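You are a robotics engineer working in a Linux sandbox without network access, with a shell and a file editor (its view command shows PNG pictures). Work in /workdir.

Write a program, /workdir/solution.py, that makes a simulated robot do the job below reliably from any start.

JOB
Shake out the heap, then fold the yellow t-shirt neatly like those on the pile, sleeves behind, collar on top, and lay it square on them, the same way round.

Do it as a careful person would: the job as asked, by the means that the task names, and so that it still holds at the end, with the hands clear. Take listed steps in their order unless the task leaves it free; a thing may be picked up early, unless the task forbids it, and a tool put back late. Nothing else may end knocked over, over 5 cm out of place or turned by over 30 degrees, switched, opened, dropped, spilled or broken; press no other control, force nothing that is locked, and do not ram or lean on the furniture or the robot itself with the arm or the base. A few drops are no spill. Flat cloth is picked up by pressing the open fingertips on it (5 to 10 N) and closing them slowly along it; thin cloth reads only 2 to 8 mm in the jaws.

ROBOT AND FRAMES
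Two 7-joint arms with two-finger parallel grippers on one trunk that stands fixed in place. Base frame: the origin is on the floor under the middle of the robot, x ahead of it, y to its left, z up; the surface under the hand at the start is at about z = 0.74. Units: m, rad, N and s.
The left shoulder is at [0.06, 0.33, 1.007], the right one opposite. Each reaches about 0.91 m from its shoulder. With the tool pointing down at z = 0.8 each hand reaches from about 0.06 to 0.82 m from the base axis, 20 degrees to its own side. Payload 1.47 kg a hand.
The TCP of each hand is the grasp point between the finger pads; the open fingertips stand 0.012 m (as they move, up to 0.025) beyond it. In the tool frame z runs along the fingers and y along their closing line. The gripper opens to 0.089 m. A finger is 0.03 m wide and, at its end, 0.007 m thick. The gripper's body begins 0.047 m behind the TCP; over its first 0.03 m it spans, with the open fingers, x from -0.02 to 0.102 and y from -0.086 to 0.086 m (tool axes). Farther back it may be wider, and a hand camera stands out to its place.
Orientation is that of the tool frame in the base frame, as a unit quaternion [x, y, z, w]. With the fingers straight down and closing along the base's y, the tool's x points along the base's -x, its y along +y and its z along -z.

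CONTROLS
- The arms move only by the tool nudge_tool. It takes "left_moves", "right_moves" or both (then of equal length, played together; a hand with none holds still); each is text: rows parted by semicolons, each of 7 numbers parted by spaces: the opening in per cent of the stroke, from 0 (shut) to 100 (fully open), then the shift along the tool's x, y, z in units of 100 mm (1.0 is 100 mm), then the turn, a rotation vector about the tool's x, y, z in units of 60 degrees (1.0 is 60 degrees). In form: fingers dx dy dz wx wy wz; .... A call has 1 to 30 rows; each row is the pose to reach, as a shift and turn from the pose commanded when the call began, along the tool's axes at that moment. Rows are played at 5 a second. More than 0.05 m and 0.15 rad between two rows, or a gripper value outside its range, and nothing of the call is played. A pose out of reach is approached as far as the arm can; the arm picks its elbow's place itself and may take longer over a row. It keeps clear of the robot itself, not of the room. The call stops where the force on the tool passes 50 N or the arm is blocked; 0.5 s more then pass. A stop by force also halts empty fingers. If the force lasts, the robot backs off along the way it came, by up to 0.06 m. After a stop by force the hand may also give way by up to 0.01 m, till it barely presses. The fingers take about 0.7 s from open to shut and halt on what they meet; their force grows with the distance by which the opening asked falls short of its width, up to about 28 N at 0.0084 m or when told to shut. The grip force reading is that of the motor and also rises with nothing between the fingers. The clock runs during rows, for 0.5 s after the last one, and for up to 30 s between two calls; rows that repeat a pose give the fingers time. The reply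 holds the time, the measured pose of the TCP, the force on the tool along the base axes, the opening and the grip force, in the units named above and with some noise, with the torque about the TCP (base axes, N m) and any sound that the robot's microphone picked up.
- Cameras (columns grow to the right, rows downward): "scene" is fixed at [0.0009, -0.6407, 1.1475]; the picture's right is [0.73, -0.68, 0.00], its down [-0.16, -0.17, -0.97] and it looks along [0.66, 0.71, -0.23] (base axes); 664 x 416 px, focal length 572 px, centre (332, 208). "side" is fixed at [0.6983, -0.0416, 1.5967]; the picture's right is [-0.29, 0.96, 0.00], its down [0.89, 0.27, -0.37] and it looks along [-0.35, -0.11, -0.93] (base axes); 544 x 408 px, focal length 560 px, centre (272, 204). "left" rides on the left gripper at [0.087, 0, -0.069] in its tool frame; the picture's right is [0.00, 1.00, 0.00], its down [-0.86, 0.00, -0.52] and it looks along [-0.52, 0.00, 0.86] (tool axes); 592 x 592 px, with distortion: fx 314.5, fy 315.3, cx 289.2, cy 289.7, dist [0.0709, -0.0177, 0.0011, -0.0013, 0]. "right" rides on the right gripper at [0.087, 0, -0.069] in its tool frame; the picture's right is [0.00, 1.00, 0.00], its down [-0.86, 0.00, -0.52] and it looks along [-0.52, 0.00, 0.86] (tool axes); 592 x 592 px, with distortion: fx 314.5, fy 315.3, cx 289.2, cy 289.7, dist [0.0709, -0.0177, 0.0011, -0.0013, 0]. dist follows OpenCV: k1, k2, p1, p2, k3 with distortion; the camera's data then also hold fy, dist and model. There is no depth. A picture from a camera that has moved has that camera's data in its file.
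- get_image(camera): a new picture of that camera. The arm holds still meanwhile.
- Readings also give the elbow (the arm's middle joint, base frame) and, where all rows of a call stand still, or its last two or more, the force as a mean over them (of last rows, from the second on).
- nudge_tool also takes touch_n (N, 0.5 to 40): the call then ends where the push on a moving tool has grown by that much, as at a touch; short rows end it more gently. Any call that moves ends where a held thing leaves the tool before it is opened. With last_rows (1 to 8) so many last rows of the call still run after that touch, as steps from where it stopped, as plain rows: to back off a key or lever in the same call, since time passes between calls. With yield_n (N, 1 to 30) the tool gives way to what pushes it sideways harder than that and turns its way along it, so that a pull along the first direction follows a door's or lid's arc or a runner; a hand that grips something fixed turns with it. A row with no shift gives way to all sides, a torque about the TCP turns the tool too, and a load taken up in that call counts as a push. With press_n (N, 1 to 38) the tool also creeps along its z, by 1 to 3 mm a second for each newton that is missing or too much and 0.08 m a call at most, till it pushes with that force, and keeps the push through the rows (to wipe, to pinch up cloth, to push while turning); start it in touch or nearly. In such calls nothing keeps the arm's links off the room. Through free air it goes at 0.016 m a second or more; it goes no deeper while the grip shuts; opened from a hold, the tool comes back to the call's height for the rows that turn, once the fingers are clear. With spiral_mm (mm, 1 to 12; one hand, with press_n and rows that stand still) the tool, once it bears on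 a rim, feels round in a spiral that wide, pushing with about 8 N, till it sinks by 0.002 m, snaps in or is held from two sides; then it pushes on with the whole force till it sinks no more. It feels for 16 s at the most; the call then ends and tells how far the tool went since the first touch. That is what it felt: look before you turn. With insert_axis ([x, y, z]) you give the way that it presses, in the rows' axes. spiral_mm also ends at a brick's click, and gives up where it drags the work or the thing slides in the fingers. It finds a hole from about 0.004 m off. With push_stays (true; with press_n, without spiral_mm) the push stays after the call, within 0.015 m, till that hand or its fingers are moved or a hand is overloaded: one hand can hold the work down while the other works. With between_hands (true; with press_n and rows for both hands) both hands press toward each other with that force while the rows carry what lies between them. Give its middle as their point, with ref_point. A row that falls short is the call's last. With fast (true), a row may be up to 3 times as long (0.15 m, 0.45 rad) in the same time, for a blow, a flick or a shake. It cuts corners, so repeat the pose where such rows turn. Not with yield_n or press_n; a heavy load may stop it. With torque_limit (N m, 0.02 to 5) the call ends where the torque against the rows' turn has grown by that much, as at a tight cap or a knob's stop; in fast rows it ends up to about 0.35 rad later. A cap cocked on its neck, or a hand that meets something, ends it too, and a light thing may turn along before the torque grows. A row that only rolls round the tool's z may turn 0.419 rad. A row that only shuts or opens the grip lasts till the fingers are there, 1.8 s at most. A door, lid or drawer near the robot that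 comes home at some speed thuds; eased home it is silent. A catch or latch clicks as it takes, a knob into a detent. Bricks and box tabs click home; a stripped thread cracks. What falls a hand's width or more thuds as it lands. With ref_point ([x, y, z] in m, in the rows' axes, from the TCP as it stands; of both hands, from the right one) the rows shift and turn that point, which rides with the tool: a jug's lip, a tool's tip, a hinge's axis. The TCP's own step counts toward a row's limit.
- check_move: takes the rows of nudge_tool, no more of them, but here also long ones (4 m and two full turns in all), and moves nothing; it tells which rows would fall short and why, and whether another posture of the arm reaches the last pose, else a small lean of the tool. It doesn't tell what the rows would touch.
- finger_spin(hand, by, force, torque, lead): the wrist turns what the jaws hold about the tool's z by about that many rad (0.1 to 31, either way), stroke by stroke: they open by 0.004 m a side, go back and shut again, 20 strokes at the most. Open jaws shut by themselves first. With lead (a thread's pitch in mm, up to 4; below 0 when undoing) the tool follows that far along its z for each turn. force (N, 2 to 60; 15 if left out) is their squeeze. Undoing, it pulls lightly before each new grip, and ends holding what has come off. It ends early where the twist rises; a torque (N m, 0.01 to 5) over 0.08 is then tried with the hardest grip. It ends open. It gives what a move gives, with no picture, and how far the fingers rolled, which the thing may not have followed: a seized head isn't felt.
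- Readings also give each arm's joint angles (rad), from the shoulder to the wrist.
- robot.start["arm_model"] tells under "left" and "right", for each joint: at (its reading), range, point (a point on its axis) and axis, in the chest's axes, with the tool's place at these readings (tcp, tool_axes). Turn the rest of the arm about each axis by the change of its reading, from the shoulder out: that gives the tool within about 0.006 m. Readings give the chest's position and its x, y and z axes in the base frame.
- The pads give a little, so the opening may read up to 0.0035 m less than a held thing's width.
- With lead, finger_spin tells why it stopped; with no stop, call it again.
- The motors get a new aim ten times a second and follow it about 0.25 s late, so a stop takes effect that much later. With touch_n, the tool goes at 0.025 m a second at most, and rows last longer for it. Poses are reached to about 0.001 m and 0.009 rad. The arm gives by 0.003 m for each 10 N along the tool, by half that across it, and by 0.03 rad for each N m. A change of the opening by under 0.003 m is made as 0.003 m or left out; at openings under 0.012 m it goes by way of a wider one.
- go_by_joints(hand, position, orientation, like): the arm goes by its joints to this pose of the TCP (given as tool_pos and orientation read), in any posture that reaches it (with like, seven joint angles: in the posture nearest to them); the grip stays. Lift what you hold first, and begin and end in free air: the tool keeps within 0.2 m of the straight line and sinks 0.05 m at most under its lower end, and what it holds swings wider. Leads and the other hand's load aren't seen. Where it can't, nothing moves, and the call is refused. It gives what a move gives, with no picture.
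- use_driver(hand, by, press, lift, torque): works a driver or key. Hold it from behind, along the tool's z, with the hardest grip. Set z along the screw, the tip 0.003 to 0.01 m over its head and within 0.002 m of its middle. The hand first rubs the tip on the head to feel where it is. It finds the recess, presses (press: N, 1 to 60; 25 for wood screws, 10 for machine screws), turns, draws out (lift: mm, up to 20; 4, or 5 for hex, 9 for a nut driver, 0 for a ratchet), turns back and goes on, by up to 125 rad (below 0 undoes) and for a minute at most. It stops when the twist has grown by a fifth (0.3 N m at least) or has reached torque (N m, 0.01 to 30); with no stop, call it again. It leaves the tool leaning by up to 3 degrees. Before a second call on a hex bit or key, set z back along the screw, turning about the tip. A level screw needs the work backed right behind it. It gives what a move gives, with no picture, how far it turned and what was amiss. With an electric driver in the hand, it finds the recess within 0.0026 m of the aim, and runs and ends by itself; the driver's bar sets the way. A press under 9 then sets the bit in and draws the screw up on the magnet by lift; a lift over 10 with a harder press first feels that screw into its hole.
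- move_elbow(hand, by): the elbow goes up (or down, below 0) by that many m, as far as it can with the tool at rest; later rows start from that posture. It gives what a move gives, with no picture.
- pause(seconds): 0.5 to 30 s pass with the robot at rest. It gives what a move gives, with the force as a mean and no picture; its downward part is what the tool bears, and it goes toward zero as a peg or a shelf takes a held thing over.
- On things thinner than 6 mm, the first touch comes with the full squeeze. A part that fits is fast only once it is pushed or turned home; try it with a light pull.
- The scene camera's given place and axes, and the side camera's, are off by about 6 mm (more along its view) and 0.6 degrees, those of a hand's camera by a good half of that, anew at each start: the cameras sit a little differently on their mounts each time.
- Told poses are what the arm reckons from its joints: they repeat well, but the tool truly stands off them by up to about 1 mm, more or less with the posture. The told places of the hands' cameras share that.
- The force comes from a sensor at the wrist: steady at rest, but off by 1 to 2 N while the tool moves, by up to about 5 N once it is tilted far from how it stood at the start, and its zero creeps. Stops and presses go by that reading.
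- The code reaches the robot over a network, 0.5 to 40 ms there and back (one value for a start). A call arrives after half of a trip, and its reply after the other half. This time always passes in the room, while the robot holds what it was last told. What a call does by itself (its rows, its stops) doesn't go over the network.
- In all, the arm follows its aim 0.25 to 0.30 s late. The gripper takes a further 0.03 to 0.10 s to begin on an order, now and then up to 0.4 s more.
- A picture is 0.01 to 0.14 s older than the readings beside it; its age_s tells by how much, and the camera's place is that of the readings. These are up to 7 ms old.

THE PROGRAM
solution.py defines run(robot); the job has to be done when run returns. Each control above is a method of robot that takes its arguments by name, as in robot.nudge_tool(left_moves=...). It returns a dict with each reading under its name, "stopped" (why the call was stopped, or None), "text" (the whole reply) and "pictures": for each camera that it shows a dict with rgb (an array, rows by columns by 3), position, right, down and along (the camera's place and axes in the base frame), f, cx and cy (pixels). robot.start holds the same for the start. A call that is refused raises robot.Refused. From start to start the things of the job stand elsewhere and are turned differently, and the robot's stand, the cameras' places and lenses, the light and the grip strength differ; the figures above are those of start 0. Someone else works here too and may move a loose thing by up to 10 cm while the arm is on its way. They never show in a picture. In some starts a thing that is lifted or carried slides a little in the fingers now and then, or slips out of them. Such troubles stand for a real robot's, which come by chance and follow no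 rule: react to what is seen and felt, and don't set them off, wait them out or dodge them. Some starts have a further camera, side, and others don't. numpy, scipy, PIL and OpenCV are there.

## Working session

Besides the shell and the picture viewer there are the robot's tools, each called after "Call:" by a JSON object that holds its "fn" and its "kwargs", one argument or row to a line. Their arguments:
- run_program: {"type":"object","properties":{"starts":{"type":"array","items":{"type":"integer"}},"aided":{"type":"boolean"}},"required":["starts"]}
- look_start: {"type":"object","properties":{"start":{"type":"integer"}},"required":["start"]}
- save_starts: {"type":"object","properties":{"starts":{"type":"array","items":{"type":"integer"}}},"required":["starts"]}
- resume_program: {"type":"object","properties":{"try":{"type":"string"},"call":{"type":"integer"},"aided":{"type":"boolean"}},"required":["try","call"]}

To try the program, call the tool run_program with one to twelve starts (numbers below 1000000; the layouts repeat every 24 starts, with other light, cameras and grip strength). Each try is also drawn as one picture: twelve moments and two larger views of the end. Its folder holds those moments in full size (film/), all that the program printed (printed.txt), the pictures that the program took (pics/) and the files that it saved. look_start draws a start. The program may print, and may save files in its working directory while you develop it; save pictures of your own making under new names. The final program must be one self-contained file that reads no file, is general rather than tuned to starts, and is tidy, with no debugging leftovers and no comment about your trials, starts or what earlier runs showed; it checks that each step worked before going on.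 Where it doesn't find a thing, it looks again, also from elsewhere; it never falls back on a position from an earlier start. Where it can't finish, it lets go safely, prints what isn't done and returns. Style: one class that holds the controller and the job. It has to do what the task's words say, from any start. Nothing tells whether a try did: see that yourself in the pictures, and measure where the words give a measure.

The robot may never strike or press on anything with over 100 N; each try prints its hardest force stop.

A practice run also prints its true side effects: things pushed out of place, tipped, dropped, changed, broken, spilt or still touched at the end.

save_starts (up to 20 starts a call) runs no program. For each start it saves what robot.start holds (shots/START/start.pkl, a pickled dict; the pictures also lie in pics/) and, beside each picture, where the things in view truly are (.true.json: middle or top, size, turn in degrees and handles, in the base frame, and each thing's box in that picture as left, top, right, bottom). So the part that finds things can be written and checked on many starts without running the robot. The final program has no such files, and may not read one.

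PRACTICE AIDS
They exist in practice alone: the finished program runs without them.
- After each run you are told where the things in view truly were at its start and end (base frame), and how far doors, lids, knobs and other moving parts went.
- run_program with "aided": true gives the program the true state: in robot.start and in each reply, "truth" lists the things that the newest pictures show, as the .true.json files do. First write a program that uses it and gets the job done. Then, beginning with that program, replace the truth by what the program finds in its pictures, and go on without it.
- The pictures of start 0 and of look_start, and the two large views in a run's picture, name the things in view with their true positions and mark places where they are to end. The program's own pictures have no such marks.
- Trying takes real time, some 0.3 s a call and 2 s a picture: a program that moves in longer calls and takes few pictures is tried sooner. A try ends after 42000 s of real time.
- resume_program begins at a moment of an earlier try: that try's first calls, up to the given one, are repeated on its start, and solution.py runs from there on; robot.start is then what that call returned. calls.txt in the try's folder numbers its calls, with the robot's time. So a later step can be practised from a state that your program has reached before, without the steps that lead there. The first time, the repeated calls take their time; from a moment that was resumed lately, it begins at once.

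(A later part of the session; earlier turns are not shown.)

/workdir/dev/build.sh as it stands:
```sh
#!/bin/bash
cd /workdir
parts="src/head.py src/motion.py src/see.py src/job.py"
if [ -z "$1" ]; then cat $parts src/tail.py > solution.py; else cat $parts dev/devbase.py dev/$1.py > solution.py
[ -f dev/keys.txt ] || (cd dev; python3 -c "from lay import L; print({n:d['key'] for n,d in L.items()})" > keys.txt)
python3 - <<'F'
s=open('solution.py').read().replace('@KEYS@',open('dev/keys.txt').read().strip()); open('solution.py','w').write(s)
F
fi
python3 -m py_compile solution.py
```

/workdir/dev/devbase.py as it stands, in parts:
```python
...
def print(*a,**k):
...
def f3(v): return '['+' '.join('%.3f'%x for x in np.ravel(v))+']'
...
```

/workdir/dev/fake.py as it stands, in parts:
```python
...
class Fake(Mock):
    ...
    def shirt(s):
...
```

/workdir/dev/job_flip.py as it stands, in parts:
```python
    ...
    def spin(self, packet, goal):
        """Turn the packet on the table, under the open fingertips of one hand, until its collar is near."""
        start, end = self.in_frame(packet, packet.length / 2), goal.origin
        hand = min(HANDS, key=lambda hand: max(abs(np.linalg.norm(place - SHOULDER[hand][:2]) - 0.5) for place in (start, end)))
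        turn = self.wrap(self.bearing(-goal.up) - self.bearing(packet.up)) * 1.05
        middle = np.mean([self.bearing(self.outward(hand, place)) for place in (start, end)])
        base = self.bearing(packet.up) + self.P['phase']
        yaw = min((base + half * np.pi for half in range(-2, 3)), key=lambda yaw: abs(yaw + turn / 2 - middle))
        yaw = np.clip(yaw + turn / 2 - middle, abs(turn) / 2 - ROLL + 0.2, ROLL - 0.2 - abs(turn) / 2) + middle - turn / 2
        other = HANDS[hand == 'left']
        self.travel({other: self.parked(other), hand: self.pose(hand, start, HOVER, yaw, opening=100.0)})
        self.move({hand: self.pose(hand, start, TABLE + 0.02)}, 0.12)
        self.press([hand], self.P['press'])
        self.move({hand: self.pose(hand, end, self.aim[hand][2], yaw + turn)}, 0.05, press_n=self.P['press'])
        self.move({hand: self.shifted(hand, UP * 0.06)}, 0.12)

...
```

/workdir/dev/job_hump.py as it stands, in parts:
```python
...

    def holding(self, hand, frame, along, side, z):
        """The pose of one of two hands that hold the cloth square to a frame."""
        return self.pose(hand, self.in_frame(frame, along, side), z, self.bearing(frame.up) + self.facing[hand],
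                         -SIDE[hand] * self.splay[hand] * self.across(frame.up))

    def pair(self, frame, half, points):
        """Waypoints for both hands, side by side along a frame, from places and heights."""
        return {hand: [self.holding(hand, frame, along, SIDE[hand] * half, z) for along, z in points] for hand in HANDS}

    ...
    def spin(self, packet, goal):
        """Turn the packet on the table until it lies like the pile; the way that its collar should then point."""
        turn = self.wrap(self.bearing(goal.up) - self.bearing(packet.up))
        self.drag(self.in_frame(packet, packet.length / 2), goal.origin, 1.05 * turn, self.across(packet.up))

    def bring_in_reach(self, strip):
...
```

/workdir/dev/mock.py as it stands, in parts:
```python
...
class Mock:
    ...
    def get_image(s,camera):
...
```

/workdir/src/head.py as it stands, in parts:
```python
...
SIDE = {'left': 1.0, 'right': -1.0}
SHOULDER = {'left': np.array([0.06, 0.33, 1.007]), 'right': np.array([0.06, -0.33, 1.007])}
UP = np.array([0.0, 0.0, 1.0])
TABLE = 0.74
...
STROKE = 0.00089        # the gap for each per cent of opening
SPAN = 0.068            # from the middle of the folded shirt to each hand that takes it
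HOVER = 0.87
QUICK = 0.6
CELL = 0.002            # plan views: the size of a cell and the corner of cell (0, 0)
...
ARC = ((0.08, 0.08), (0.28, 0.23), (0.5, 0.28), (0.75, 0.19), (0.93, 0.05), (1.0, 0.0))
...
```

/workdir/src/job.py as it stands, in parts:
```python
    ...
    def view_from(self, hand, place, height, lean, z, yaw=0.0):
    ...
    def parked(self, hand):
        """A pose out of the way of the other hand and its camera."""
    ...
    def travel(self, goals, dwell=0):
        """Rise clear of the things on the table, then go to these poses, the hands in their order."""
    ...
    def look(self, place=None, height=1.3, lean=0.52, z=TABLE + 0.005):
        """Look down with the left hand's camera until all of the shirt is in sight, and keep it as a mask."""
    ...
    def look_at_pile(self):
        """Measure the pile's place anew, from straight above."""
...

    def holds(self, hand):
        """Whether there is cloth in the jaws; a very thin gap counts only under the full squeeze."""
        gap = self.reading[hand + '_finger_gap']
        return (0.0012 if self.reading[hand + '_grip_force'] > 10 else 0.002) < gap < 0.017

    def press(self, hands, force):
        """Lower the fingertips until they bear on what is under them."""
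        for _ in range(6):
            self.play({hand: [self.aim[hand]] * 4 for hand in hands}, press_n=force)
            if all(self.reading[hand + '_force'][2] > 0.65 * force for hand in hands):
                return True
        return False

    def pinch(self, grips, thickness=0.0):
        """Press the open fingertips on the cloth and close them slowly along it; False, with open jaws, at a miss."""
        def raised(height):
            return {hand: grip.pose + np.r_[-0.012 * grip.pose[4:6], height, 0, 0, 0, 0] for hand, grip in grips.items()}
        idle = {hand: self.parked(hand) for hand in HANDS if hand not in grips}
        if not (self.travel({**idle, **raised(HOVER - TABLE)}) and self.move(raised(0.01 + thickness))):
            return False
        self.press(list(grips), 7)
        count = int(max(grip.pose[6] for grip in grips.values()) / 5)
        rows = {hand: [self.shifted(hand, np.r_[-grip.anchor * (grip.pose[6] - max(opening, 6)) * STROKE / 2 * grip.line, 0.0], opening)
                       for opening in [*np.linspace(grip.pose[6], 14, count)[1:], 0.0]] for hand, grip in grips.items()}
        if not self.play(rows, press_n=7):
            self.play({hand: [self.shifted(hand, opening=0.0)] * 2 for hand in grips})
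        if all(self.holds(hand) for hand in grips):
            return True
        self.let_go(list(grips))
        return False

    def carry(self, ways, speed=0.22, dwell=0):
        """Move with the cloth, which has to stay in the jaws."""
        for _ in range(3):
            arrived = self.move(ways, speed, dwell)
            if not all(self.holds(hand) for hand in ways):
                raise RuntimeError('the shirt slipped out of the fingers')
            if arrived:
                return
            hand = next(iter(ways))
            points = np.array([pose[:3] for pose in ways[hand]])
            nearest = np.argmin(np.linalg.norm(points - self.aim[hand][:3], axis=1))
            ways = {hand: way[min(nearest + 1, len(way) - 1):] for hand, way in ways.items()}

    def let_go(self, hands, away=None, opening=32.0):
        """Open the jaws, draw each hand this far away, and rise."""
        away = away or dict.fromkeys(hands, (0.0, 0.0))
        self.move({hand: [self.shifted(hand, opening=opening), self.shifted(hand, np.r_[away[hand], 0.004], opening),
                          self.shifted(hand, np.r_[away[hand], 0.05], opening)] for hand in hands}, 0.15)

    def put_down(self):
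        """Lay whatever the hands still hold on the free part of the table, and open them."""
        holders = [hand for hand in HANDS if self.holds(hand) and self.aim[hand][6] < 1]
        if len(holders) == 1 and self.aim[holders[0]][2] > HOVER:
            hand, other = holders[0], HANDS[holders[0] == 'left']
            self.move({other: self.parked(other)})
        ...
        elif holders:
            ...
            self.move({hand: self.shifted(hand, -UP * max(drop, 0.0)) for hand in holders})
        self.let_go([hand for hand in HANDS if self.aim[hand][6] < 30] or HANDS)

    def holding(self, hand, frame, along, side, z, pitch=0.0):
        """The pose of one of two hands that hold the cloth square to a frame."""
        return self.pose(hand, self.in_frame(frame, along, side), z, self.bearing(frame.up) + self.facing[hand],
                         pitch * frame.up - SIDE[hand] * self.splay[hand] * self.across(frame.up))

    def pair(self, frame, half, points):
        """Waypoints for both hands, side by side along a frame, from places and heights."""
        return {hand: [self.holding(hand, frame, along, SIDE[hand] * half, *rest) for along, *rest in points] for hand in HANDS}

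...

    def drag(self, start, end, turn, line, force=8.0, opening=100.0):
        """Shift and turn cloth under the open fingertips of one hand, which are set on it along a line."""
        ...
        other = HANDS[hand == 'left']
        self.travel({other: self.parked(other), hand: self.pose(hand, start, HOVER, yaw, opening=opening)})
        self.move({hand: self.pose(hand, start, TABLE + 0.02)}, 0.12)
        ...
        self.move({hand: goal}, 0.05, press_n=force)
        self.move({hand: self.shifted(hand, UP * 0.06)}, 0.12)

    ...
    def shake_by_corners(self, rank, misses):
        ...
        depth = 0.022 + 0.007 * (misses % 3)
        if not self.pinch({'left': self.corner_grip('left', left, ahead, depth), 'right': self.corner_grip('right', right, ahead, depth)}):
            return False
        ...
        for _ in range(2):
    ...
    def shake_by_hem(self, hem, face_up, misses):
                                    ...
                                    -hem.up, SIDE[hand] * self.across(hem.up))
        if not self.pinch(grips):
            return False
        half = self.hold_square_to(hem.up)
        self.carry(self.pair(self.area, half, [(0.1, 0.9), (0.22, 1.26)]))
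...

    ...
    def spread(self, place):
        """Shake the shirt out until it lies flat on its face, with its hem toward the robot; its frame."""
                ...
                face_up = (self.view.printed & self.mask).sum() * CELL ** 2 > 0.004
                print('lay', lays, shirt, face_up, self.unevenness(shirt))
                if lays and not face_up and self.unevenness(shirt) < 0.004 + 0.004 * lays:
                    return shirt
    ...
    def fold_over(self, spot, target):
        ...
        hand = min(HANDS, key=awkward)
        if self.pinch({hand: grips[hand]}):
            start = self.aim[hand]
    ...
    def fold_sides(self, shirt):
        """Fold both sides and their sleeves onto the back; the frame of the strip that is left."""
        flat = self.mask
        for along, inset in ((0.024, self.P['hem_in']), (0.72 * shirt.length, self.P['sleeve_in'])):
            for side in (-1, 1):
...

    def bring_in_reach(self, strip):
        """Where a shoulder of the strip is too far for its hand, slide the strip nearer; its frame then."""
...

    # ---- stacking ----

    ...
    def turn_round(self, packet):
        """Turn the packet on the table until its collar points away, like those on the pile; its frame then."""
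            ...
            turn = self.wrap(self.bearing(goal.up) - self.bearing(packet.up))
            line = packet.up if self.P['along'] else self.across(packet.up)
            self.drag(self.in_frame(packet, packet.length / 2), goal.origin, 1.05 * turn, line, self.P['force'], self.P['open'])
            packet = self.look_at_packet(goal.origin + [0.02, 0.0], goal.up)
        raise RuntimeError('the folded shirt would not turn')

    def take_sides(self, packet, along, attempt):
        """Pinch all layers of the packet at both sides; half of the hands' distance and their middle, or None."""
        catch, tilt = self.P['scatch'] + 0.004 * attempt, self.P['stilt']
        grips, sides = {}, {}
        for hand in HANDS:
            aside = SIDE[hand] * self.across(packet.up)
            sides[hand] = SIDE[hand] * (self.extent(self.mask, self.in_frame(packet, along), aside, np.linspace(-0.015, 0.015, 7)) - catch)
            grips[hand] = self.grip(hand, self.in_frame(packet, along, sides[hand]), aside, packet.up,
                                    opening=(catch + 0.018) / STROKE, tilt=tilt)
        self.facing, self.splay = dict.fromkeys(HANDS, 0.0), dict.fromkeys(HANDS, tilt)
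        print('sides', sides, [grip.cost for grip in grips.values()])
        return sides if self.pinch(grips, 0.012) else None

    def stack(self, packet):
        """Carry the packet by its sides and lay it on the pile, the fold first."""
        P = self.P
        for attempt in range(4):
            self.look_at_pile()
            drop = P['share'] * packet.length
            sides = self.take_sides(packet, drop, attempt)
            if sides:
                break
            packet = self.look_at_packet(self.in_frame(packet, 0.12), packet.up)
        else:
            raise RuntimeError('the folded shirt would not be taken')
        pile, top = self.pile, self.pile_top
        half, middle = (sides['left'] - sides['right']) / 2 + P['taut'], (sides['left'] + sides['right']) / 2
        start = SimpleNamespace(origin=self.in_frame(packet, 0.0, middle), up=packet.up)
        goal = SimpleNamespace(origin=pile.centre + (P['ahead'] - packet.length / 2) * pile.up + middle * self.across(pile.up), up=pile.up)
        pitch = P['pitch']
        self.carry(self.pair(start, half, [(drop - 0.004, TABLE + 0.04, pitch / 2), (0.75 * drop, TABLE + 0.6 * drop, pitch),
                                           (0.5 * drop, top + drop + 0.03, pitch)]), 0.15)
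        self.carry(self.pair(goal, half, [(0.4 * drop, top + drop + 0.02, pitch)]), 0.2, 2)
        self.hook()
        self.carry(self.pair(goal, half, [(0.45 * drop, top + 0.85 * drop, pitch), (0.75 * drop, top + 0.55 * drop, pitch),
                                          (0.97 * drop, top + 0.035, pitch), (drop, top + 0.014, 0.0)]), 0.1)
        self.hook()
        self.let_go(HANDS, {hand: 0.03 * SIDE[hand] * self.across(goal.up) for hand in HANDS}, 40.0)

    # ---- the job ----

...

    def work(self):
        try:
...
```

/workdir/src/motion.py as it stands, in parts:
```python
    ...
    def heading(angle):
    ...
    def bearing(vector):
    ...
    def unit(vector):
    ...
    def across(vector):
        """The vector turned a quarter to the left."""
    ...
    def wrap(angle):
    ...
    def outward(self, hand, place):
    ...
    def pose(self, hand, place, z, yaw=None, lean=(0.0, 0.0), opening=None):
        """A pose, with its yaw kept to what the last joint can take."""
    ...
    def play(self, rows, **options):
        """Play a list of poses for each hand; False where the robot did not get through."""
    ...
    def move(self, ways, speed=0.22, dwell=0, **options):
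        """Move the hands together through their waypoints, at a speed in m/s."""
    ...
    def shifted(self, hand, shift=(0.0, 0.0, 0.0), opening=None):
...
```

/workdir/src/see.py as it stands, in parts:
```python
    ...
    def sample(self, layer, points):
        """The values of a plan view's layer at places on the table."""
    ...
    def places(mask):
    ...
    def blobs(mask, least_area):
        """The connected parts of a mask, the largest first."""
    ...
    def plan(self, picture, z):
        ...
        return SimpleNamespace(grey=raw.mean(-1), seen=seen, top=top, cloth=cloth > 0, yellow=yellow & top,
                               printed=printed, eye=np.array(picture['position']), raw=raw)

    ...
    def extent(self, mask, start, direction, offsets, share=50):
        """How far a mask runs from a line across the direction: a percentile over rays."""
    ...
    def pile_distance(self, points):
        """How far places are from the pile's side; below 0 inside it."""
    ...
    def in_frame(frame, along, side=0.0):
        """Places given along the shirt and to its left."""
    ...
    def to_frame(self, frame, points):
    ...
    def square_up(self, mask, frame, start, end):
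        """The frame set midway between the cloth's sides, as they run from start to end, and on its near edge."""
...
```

View /workdir/v/m.png

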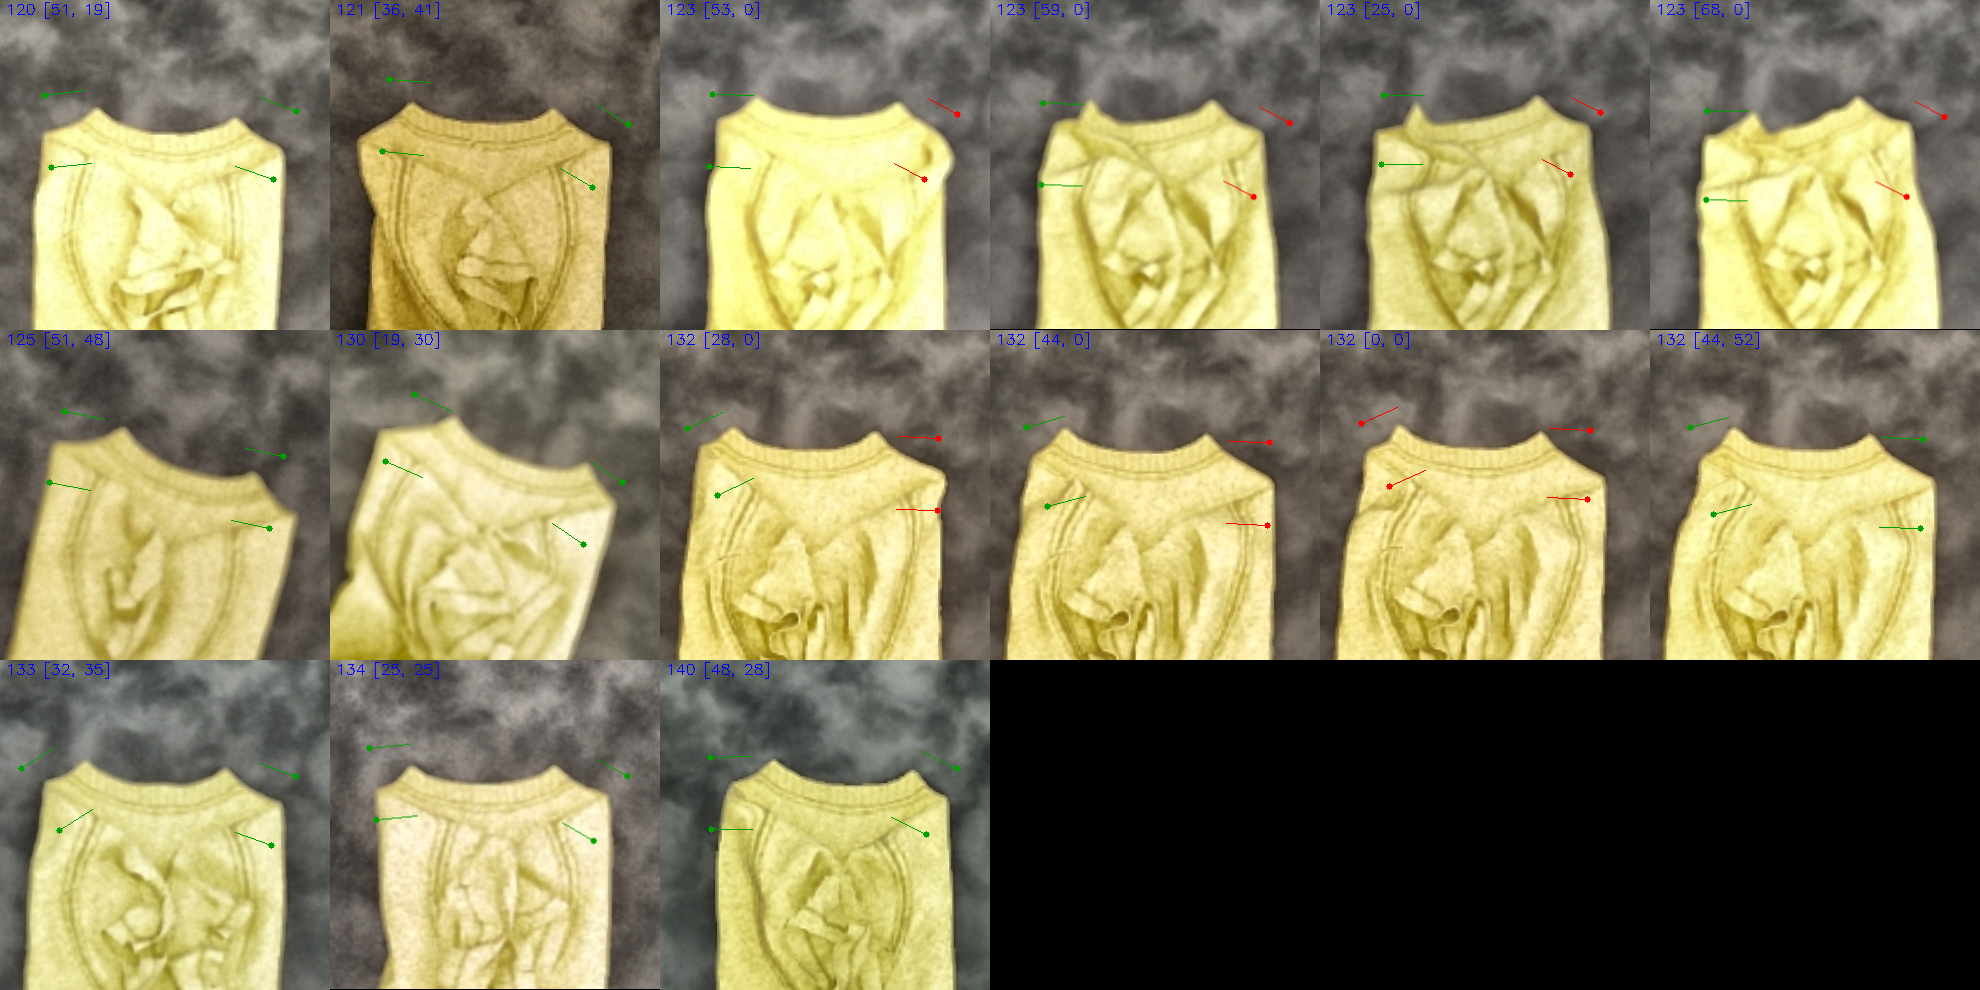

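```bash
cd /workdir && cp src/job.py dev/job_021.py && python3 - <<'F'
s=open('src/job.py').read()
def rep(a,b):
    global s
    assert s.count(a)==1,(s.count(a),a); s=s.replace(a,b)
def block(a,b,new):
    global s
    i=s.index(a); j=s.index(b,i); s=s[:i]+new+s[j:]

block("    def holds(self, hand):","    def press(",'''    def holds(self, hand, least=0.0):
        """Whether there is cloth in the jaws; a very thin gap counts only under the full squeeze."""
        least = max(least, 0.0012 if self.reading[hand + '_grip_force'] > 10 else 0.002)
        return self.aim[hand][6] < 1 and least < self.reading[hand + '_finger_gap'] < 0.017

''')
block("    def pinch(self, grips","    def carry(",'''    def pinch(self, grips, thickness=0.0, least=0.0):
        """Press the open fingertips on the cloth and close them slowly along it; the hands that missed, opened again."""
        def raised(height):
            return {hand: grip.pose + np.r_[-0.012 * grip.pose[4:6], height, 0, 0, 0, 0] for hand, grip in grips.items()}
        idle = {hand: self.parked(hand) for hand in HANDS if hand not in grips and not self.holds(hand)}
        if not (self.travel({**idle, **raised(HOVER - TABLE)}) and self.move(raised(0.01 + thickness))):
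            return list(grips)
        self.press(list(grips), 7)
        count = int(max(grip.pose[6] for grip in grips.values()) / 5)
        rows = {hand: [self.shifted(hand, np.r_[-grip.anchor * (grip.pose[6] - max(opening, 6)) * STROKE / 2 * grip.line, 0.0], opening)
                       for opening in [*np.linspace(grip.pose[6], 14, count)[1:], 0.0]] for hand, grip in grips.items()}
        if not self.play(rows, press_n=7):
            self.play({hand: [self.shifted(hand, opening=0.0)] * 2 for hand in grips})
        missed = [hand for hand in grips if not self.holds(hand, least)]
        self.let_go(missed)
        return missed

    def take(self, grips, thickness=0.0, least=0.0):
        """Pinch with all of these hands; False, with all jaws open, where one of them missed."""
        missed = self.pinch(grips, thickness, least)
        if missed:
            self.let_go([hand for hand in grips if hand not in missed])
        return not missed

''')
block("        away = away or dict.fromkeys","    def put_down(",'''        away = away or dict.fromkeys(hands, (0.0, 0.0))
        if hands:
            self.move({hand: [self.shifted(hand, opening=opening), self.shifted(hand, np.r_[away[hand], 0.004], opening),
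                              self.shifted(hand, np.r_[away[hand], 0.05], opening)] for hand in hands}, 0.15)

''')
rep("if self.holds(hand) and self.aim[hand][6] < 1]","if self.holds(hand)]")
rep("self.let_go([hand for hand in HANDS if self.aim[hand][6] < 30] or HANDS)","self.let_go([hand for hand in HANDS if self.aim[hand][6] < 30])")
rep("def holding(self, hand, frame, along, side, z, pitch=0.0):","def holding(self, hand, frame, along, side, z):")
rep("pitch * frame.up - SIDE[hand] * self.splay[hand] * self.across(frame.up))","-SIDE[hand] * self.splay[hand] * self.across(frame.up))")
rep("SIDE[hand] * half, *rest) for along, *rest in points]","SIDE[hand] * half, z) for along, z in points]")
rep("def drag(self, start, end, turn, line, force=8.0, opening=100.0):","def drag(self, start, end, turn, line):")
block("        self.travel({other: self.parked(other), hand: self.pose(hand, start, HOVER","        self.move({hand: self.shifted(hand, UP * 0.06)}",'''        self.travel({other: self.parked(other), hand: self.pose(hand, start, HOVER, yaw, opening=100.0)})
        self.move({hand: self.pose(hand, start, TABLE + 0.02)}, 0.12)
        self.press([hand], 3.5)
        self.move({hand: self.pose(hand, end, self.aim[hand][2], yaw + turn)}, 0.05, press_n=3.5)
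''')
rep("if not self.pinch({'left': self.corner_grip","if not self.take({'left': self.corner_grip")
rep("if not self.pinch(grips):\n            return False\n        half","if not self.take(grips):\n            return False\n        half")
rep("if self.pinch({hand: grips[hand]}):","if self.take({hand: grips[hand]}):")
rep("                print('lay', lays, shirt, face_up, self.unevenness(shirt))\n","")
rep("((0.024, self.P['hem_in']), (0.72 * shirt.length, self.P['sleeve_in']))","((0.024, 0.003), (0.72 * shirt.length, 0.006))")
block("    def bring_in_reach(","    # ---- stacking ----",'''    def folding_place(self, strip):
        """Where the strip is best folded in half: clear of the pile, with both ends in easy reach and little way to go."""
        ends = self.in_frame(strip, ENDS * strip.length)
        rim = np.meshgrid(np.linspace(0.0, strip.length + 0.01, 9), (-0.1, 0.1))
        best, place = np.inf, None
        for x, y, turn in itertools.product(np.arange(-10, 3) / 100, np.arange(-24, 5) / 100, np.arange(-10, 5) / 20):
            up = self.heading(self.bearing(strip.up) + turn)
            frame = SimpleNamespace(origin=ends[0] + [x, y] - ENDS[0] * strip.length * up, up=up)
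            outline = self.in_frame(frame, *rim).reshape(-1, 2)
            room = np.array([outline[:, 0].min() - self.near_edge - 0.02, self.pile_distance(outline).min() - 0.025, frame.origin[0] - 0.28])
            excess = np.array([np.linalg.norm(self.in_frame(frame, along, SIDE[hand] * 0.06) - SHOULDER[hand][:2]) - limit
                               for hand in HANDS for along, limit in ((0.03, 0.76), (strip.length - 0.05, 0.73))])
            ways = np.linalg.norm(self.in_frame(frame, ENDS * strip.length) - ends, axis=1)
            cost = 10 * np.maximum(-room, 0).sum() + 3 * np.maximum(excess, 0).sum() + 0.5 * ways.sum() + 0.06 * (ways > 0.001).sum()
            if cost < best:
                best, place = cost, frame
        return place

    def bring_in_reach(self, strip):
        """Walk the strip to its place for folding, first by one end and then by the other, which keeps it straight."""
        goals = self.in_frame(self.folding_place(strip), ENDS * strip.length)
        for index, goal in enumerate(goals):
            ends = self.in_frame(strip, ENDS * strip.length)
            start, pivot = ends[index], ends[1 - index]
            up = self.unit(goal - pivot) * (1 if index else -1)
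            if index:
                goal = pivot + np.linalg.norm(start - pivot) * up
            if np.linalg.norm(goal - start) > 0.02:
                self.drag(start, goal, self.wrap(self.bearing(up) - self.bearing(strip.up)), strip.up)
                strip = SimpleNamespace(origin=goal - ENDS[index] * strip.length * up, up=up)
                self.look(self.in_frame(strip, 0.15))
                strip = self.square_up(self.mask, strip, 0.08, 0.33)
        return strip

    def shoulder_grip(self, hand, strip, attempt):
        """The grip on the strip's end beside the collar, with the low corner of a leaning finger well on the cloth."""
        aside = SIDE[hand] * self.across(strip.up)
        edge = min(self.extent(self.mask, self.in_frame(strip, strip.length - back), aside, [0.0]) for back in (0.045, 0.06))
        catch, side = 0.035 + 0.005 * attempt, SPAN
        for _ in range(2):
            end = self.extent(self.mask, self.in_frame(strip, 0.2), strip.up, SIDE[hand] * (side + np.linspace(-0.01, 0.01, 7)))
            grip = self.grip(hand, self.in_frame(strip, 0.2 + end - catch, SIDE[hand] * side), strip.up,
                             self.heading(self.bearing(strip.up) + self.facing[hand]), splay=-self.splay[hand] * aside,
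                             roll_limit=2.8, opening=(catch + 0.02) / STROKE, tilt=0.09)
            slant = abs(grip.pose[4:6] @ self.across(grip.line)) + max(grip.line @ aside, 0)
            side = np.clip(edge - 0.02 - 0.02 * slant - 0.004 * attempt, 0.05, SPAN)
        return grip

    def take_shoulders(self, strip):
        """Pinch the strip's end on both sides of the collar; for each hand its place in the frame, or None."""
        rolls = {hand: abs(self.bearing(strip.up) + SIDE[hand] * np.pi / 2 - self.bearing(
            self.outward(hand, self.in_frame(strip, strip.length - 0.05, SIDE[hand] * SPAN)))) for hand in HANDS}
        inward = max(HANDS, key=rolls.get) if max(rolls.values()) > 2.2 else None
        self.splay = {hand: 0.3 if hand == inward else 0.1 for hand in HANDS}
        self.facing = {hand: SIDE[hand] * np.pi / 2 * (-1 if hand == inward else 1) for hand in HANDS}
        grips, empty = {}, HANDS
        for attempt in range(3):
            grips.update({hand: self.shoulder_grip(hand, strip, attempt) for hand in empty})
            empty = self.pinch({hand: grips[hand] for hand in empty}, 0.006)
            if not empty:
                return {hand: self.to_frame(strip, grip.spot) for hand, grip in grips.items()}
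        self.let_go([hand for hand in HANDS if hand not in empty])
        return None

    def fold_half(self, strip):
        """With both hands, lay the shoulders onto the hem; the frame of the packet."""
        for _ in range(2):
            strip = self.square_up(self.mask, strip, 0.06, 0.34)
            spots = self.take_shoulders(strip)
            if spots:
                break
            self.look(self.in_frame(strip, 0.1))
        else:
            raise RuntimeError('the shoulders would not be taken')
        ways = {}
        for hand, (start, side) in spots.items():
            span = 2 * start - strip.length + 0.045
            ways[hand] = [self.holding(hand, strip, start - share * span, side, TABLE + 0.02 + 0.9 * rise * span) for share, rise in ARC]
        self.carry(ways, 0.16)
        self.let_go(HANDS, dict.fromkeys(HANDS, -0.025 * strip.up))
        return self.look_at_packet(self.in_frame(strip, 0.1), -strip.up)

    def look_at_packet(self, place, up):
        """The frame of the folded shirt, which has to be square, of the pile's size and with its print in the middle."""
        self.look(place, 1.22, 0.3, TABLE + 0.012)
        packet = self.find_packet(self.mask, up)
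        middle = SimpleNamespace(origin=self.in_frame(packet, packet.length / 2), up=packet.up)
        beyond = np.abs(self.to_frame(middle, self.outline(self.mask))) - [packet.length / 2, packet.half]
        printed = self.to_frame(packet, self.places(self.view.printed & self.mask))
        if (abs(2 * packet.half - self.pile.width) > 0.037 or abs(packet.length - self.pile.length) > 0.03 or beyond.max() > 0.018
                or len(printed) * CELL ** 2 < 0.004 or abs(printed[:, 1].mean()) > 0.025):
            raise RuntimeError('the fold is not neat')
        return packet

''')
rep('''            line = packet.up if self.P['along'] else self.across(packet.up)
            self.drag(self.in_frame(packet, packet.length / 2), goal.origin, 1.05 * turn, line, self.P['force'], self.P['open'])
''','''            self.drag(self.in_frame(packet, packet.length / 2), goal.origin, 1.05 * turn, self.across(packet.up))
''')
block("    def take_sides(","    def work(",'''    def take_sides(self, packet, along, attempt):
        """Pinch all layers of the packet at both sides; for each hand its place across the packet, or None."""
        catch, tilt = 0.033 + 0.005 * attempt, 0.38
        grips, sides = {}, {}
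        for hand in HANDS:
            aside = SIDE[hand] * self.across(packet.up)
            sides[hand] = SIDE[hand] * (self.extent(self.mask, self.in_frame(packet, along), aside, np.linspace(-0.015, 0.015, 7)) - catch)
            grips[hand] = self.grip(hand, self.in_frame(packet, along, sides[hand]), aside, packet.up,
                                    opening=(catch + 0.018) / STROKE, tilt=tilt)
        self.facing, self.splay = dict.fromkeys(HANDS, 0.0), dict.fromkeys(HANDS, tilt)
        return sides if self.take(grips, 0.012, 0.005) else None

    def stack(self, packet):
        """Carry the packet by its sides and lay it on the pile, the fold first."""
        for attempt in range(3):
            self.look_at_pile()
            drop = 0.7 * packet.length
            sides = self.take_sides(packet, drop, attempt)
            if sides:
                break
            packet = self.look_at_packet(self.in_frame(packet, 0.12), packet.up)
        else:
            raise RuntimeError('the folded shirt would not be taken')
        pile, top = self.pile, self.pile_top
        half, middle = (sides['left'] - sides['right']) / 2 + 0.004, (sides['left'] + sides['right']) / 2
        start = SimpleNamespace(origin=self.in_frame(packet, 0.0, middle), up=packet.up)
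        goal = SimpleNamespace(origin=pile.centre - packet.length / 2 * pile.up + middle * self.across(pile.up), up=pile.up)
        self.carry(self.pair(start, half, [(drop - 0.004, TABLE + 0.04), (0.75 * drop, TABLE + 0.6 * drop),
                                           (0.5 * drop, top + drop + 0.03)]), 0.15)
        self.carry(self.pair(goal, half, [(0.4 * drop, top + drop + 0.02)]), 0.2, 2)
        self.carry(self.pair(goal, half, [(0.45 * drop, top + 0.85 * drop), (0.75 * drop, top + 0.55 * drop),
                                          (0.97 * drop, top + 0.04), (drop, top + 0.021)]), 0.1)
        self.let_go(HANDS, {hand: 0.03 * SIDE[hand] * self.across(goal.up) for hand in HANDS}, 40.0)

    def lies_square(self):
        """Whether, from above, no cloth stands out far beyond the pile and the print on top is where the pile has it."""
        pile = self.pile
        view = self.view_from('right', pile.centre, 1.22, 0.25, self.pile_top + 0.013)
        for mask in self.blobs(view.cloth, 0.018):
            if self.sample(mask, pile.centre):
                printed = self.places(view.printed & mask)
                beyond = np.abs((self.outline(mask) - pile.centre) @ np.c_[pile.up, self.across(pile.up)]) - [pile.length / 2, pile.width / 2]
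                return beyond.max() < 0.03 and len(printed) > 0 and np.linalg.norm(printed.mean(0) - pile.mark) < 0.03
        return False

    def take_off(self):
        """Lift the shirt off the pile again."""
        for along in (-0.03, 0.0, 0.03):
            grip = self.grip('right', self.pile.centre + along * self.pile.up, self.pile.up, anchor=0.0)
            if self.take({'right': grip}, self.pile_top - TABLE + 0.025):
                self.carry({'right': [self.shifted('right', UP * 0.42)]})
                return
        raise LookupError('the shirt is on the pile, but not square on it')

    # ---- the job ----

    def fold_and_stack(self, place):
        for rounds_left in (2, 1, 0):
            try:
                strip = self.bring_in_reach(self.fold_sides(self.spread(place)))
                self.stack(self.turn_round(self.fold_half(strip)))
                if self.lies_square():
                    return
                if not rounds_left:
                    raise LookupError('the shirt is on the pile, but not square on it')
                self.take_off()
                raise RuntimeError('the shirt did not lie square on the pile')
            except RuntimeError as trouble:
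                print(f'This round failed: {trouble}.')
                self.put_down()
                place = self.in_frame(self.area, 0.2)
        raise LookupError('the shirt is not folded and not on the pile')

''')
open('src/job.py','w').write(s)
h=open('src/head.py').read()
h=h.replace("SPAN = 0.068            # from the middle of the folded shirt to each hand that takes it\n","SPAN = 0.068            # from the middle of the strip to each hand that takes a shoulder, at most\nENDS = np.array([0.21, 0.79])   # dragged at one of these shares of its length, the strip turns about the other\n")
open('src/head.py','w').write(h)
t=open('src/see.py').read()
t=t.replace("printed=printed, eye=np.array(picture['position']), raw=raw)","printed=printed, eye=np.array(picture['position']))")
open('src/see.py','w').write(t)
F
grep -n "self\.P\b\|hook\|print(" src/*.py
cat > dev/e14.py <<'F'
KEYS=@KEYS@
class Dev(ShirtFolder):
    def picture(s,hand):
        f=sys._getframe(1); names=[]
        while f: names.append(f.f_code.co_name); f=f.f_back
        for key,tag in (('overview','over'),('calibrate','cal'),('look_at_pile','pile'),('spread','lay'),('fold_side','side'),('bring_in_reach','moved'),('turn_round','turned'),('stack','again'),('look_at_packet','half'),('fold_half','side'),('lies_square','end'),('work','end')):
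            if key in names: s.robot.tag=tag; break
        return super().picture(hand)
    def survey(s):
        r=super().survey(); print(s.near_edge,s.left_edge,s.pile,s.area); return r
    def unevenness(s,shirt):
        r=super().unevenness(shirt); print('lay',shirt,r); return r
    def folding_place(s,strip):
        r=super().folding_place(strip); print('place',strip,r); return r
    def take_shoulders(s,strip):
        print('shoulders',strip); return super().take_shoulders(strip)
    def shoulder_grip(s,hand,strip,attempt):
        g=super().shoulder_grip(hand,strip,attempt)
        print('sgrip',hand,attempt,'spot',f3(s.to_frame(strip,g.spot)),'lean %.2f turn %.2f dist %.2f'%(g.pose[4:6]@s.across(g.line),s.bearing(g.line)-s.bearing(strip.up),np.linalg.norm(g.spot-SHOULDER[hand][:2])),'inward' if s.splay[hand]>.2 else ''); return g
    def find_packet(s,mask,up):
        r=super().find_packet(mask,up); print('packet',r); return r
    def take_sides(s,*a):
        print('sides',a); return super().take_sides(*a)
    def lies_square(s):
        r=super().lies_square(); print('square',r); return r
    def work(s):
        super().work()
        print(s.camera_error,s.pile); s.robot.tag='end'; s.robot.get_image(camera='scene')
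F
bash dev/build.sh e14; cat dev/mock.py | head -80
```

```text
src/job.py:580:                print(f'This round failed: {trouble}.')
src/job.py:592:            print(f'Not done: {trouble}.')
import numpy as np, pickle, json, glob, sys
from scipy.spatial.transform import Rotation as Rot
from kin import Arm
def segdist(a,b,c,d):
    t=np.linspace(0,1,12)[:,None]; return np.linalg.norm((a+(b-a)*t)[:,None]-(c+(d-c)*t)[None],axis=2).min()
class Mock:
    class Refused(Exception): pass
    def __init__(s,n,truth=None,pics=None):
        s.start=pickle.load(open(f'/workdir/shots/{n}/start.pkl','rb'))
        th={}
        for f in sorted(glob.glob(f'/workdir/shots/{n}/pics/*.true.json')):
            for t in json.load(open(f))['things']: th[(t['name'],tuple(t['centre']))]=t
        s.start['truth']=list(th.values()); s.truth=truth; s.pics=pics
        s.arm={h:Arm(h,s.start) for h in('left','right')}; s.q={h:s.arm[h].at.copy() for h in s.arm}
        s.t=0; s.gap={h:0.089 for h in s.arm}; s.nshot=0; s.minclear=9; s.calls=0; s.note=[]
    def state(s,text=''):
        d={'t':s.t,'stopped':None,'text':text or 't:','pictures':{}}
        for h,a in s.arm.items():
            x,R,P,A=a.fk(s.q[h]); d[h+'_tool_pos']=list(x); d[h+'_orientation']=list(Rot.from_matrix(R).as_quat())
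            d[h+'_force']=[0,0,20]; d[h+'_finger_gap']=max(s.gap[h],0.004); d[h+'_grip_force']=20*(s.gap[h]<0.003); d[h+'_joint angles']=list(s.q[h]); d[h+'_elbow']=list(P[3])
        return d
    def caps(s,h):
        x,R,P,A=s.arm[h].fk(s.q[h]); T=lambda v:x+R@np.array(v)
        return [(P[0]-[0,0,0.27],P[0],0.065),(P[0],P[3],0.06),(P[3],P[5],0.055),(P[5],P[6],0.05),(P[6],T([0,0,-0.08]),0.045),
                (T([0,-0.06,-0.05]),T([0,0.06,-0.05]),0.025),(T([0,0,-0.1]),T([0.087,0,-0.07]),0.02),(T([0,0,-0.05]),T([0,0,0.02]),0.018)]
    def nudge_tool(s,left_moves=None,right_moves=None,fast=False,**kw):
        s.calls+=1
        mv={h:np.array([[float(v) for v in r.split()] for r in m.split(';')]) for h,m in(('left',left_moves),('right',right_moves)) if m}
        n=len(next(iter(mv.values()))); assert n<=30 and all(len(m)==n for m in mv.values())
        k=3 if fast else 1; P0={h:s.arm[h].fk(s.q[h])[:2] for h in mv}
        for h,m in mv.items():
            assert m[:,0].min()>=0 and m[:,0].max()<=100
            d=np.linalg.norm(np.diff(np.r_[np.zeros((1,3)),m[:,1:4]*0.1],axis=0),axis=1)
            r=Rot.from_rotvec(np.r_[np.zeros((1,3)),m[:,4:]*np.pi/3]); a=(r[:-1].inv()*r[1:]).magnitude()
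            if d.max()>0.05*k or a.max()>0.15*k: raise s.Refused('step %.3f %.3f'%(d.max(),a.max()))
        for i in range(n):
            for h,m in mv.items():
                x,R=P0[h]; p=x+R@m[i,1:4]*0.1; Rr=R@Rot.from_rotvec(m[i,4:]*np.pi/3).as_matrix()
                q,e=s.arm[h].ik(p,Rr,s.q[h]); s.q[h]=q; s.gap[h]=m[i,0]*0.00089
                if e>0.004 or abs(q[6])>3.05:
                    return s.state('%s hand out of reach, short by: row %d e=%.3f q=%s p=%s'%(h,i,e,q.round(2),p.round(3)))
            c=min(segdist(a,b,c,d)-r1-r2 for a,b,r1 in s.caps('left') for c,d,r2 in s.caps('right'))
            if c<0.02: s.note.append((s.calls,round(c,3)))
            s.minclear=min(s.minclear,c)
            s.t+=0.2
        s.t+=0.5
        return s.state()
    def pause(s,seconds): s.t+=seconds; return s.state()
    def get_image(s,camera):
        s.nshot+=1
        return {'pictures':{camera:{}},'truth':s.truth(s) if s.truth else s.start['truth']}
    def go_by_joints(s,hand,position,orientation,like):
        s.calls+=1; q,e=s.arm[hand].ik(np.array(position),Rot.from_quat(orientation).as_matrix(),like,150)
        if e>0.004 or abs(q[6])>3.05: raise s.Refused('ik %.3f %s'%(e,q.round(2)))
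        s.q[hand]=q; s.t+=2.5; return s.state()
```

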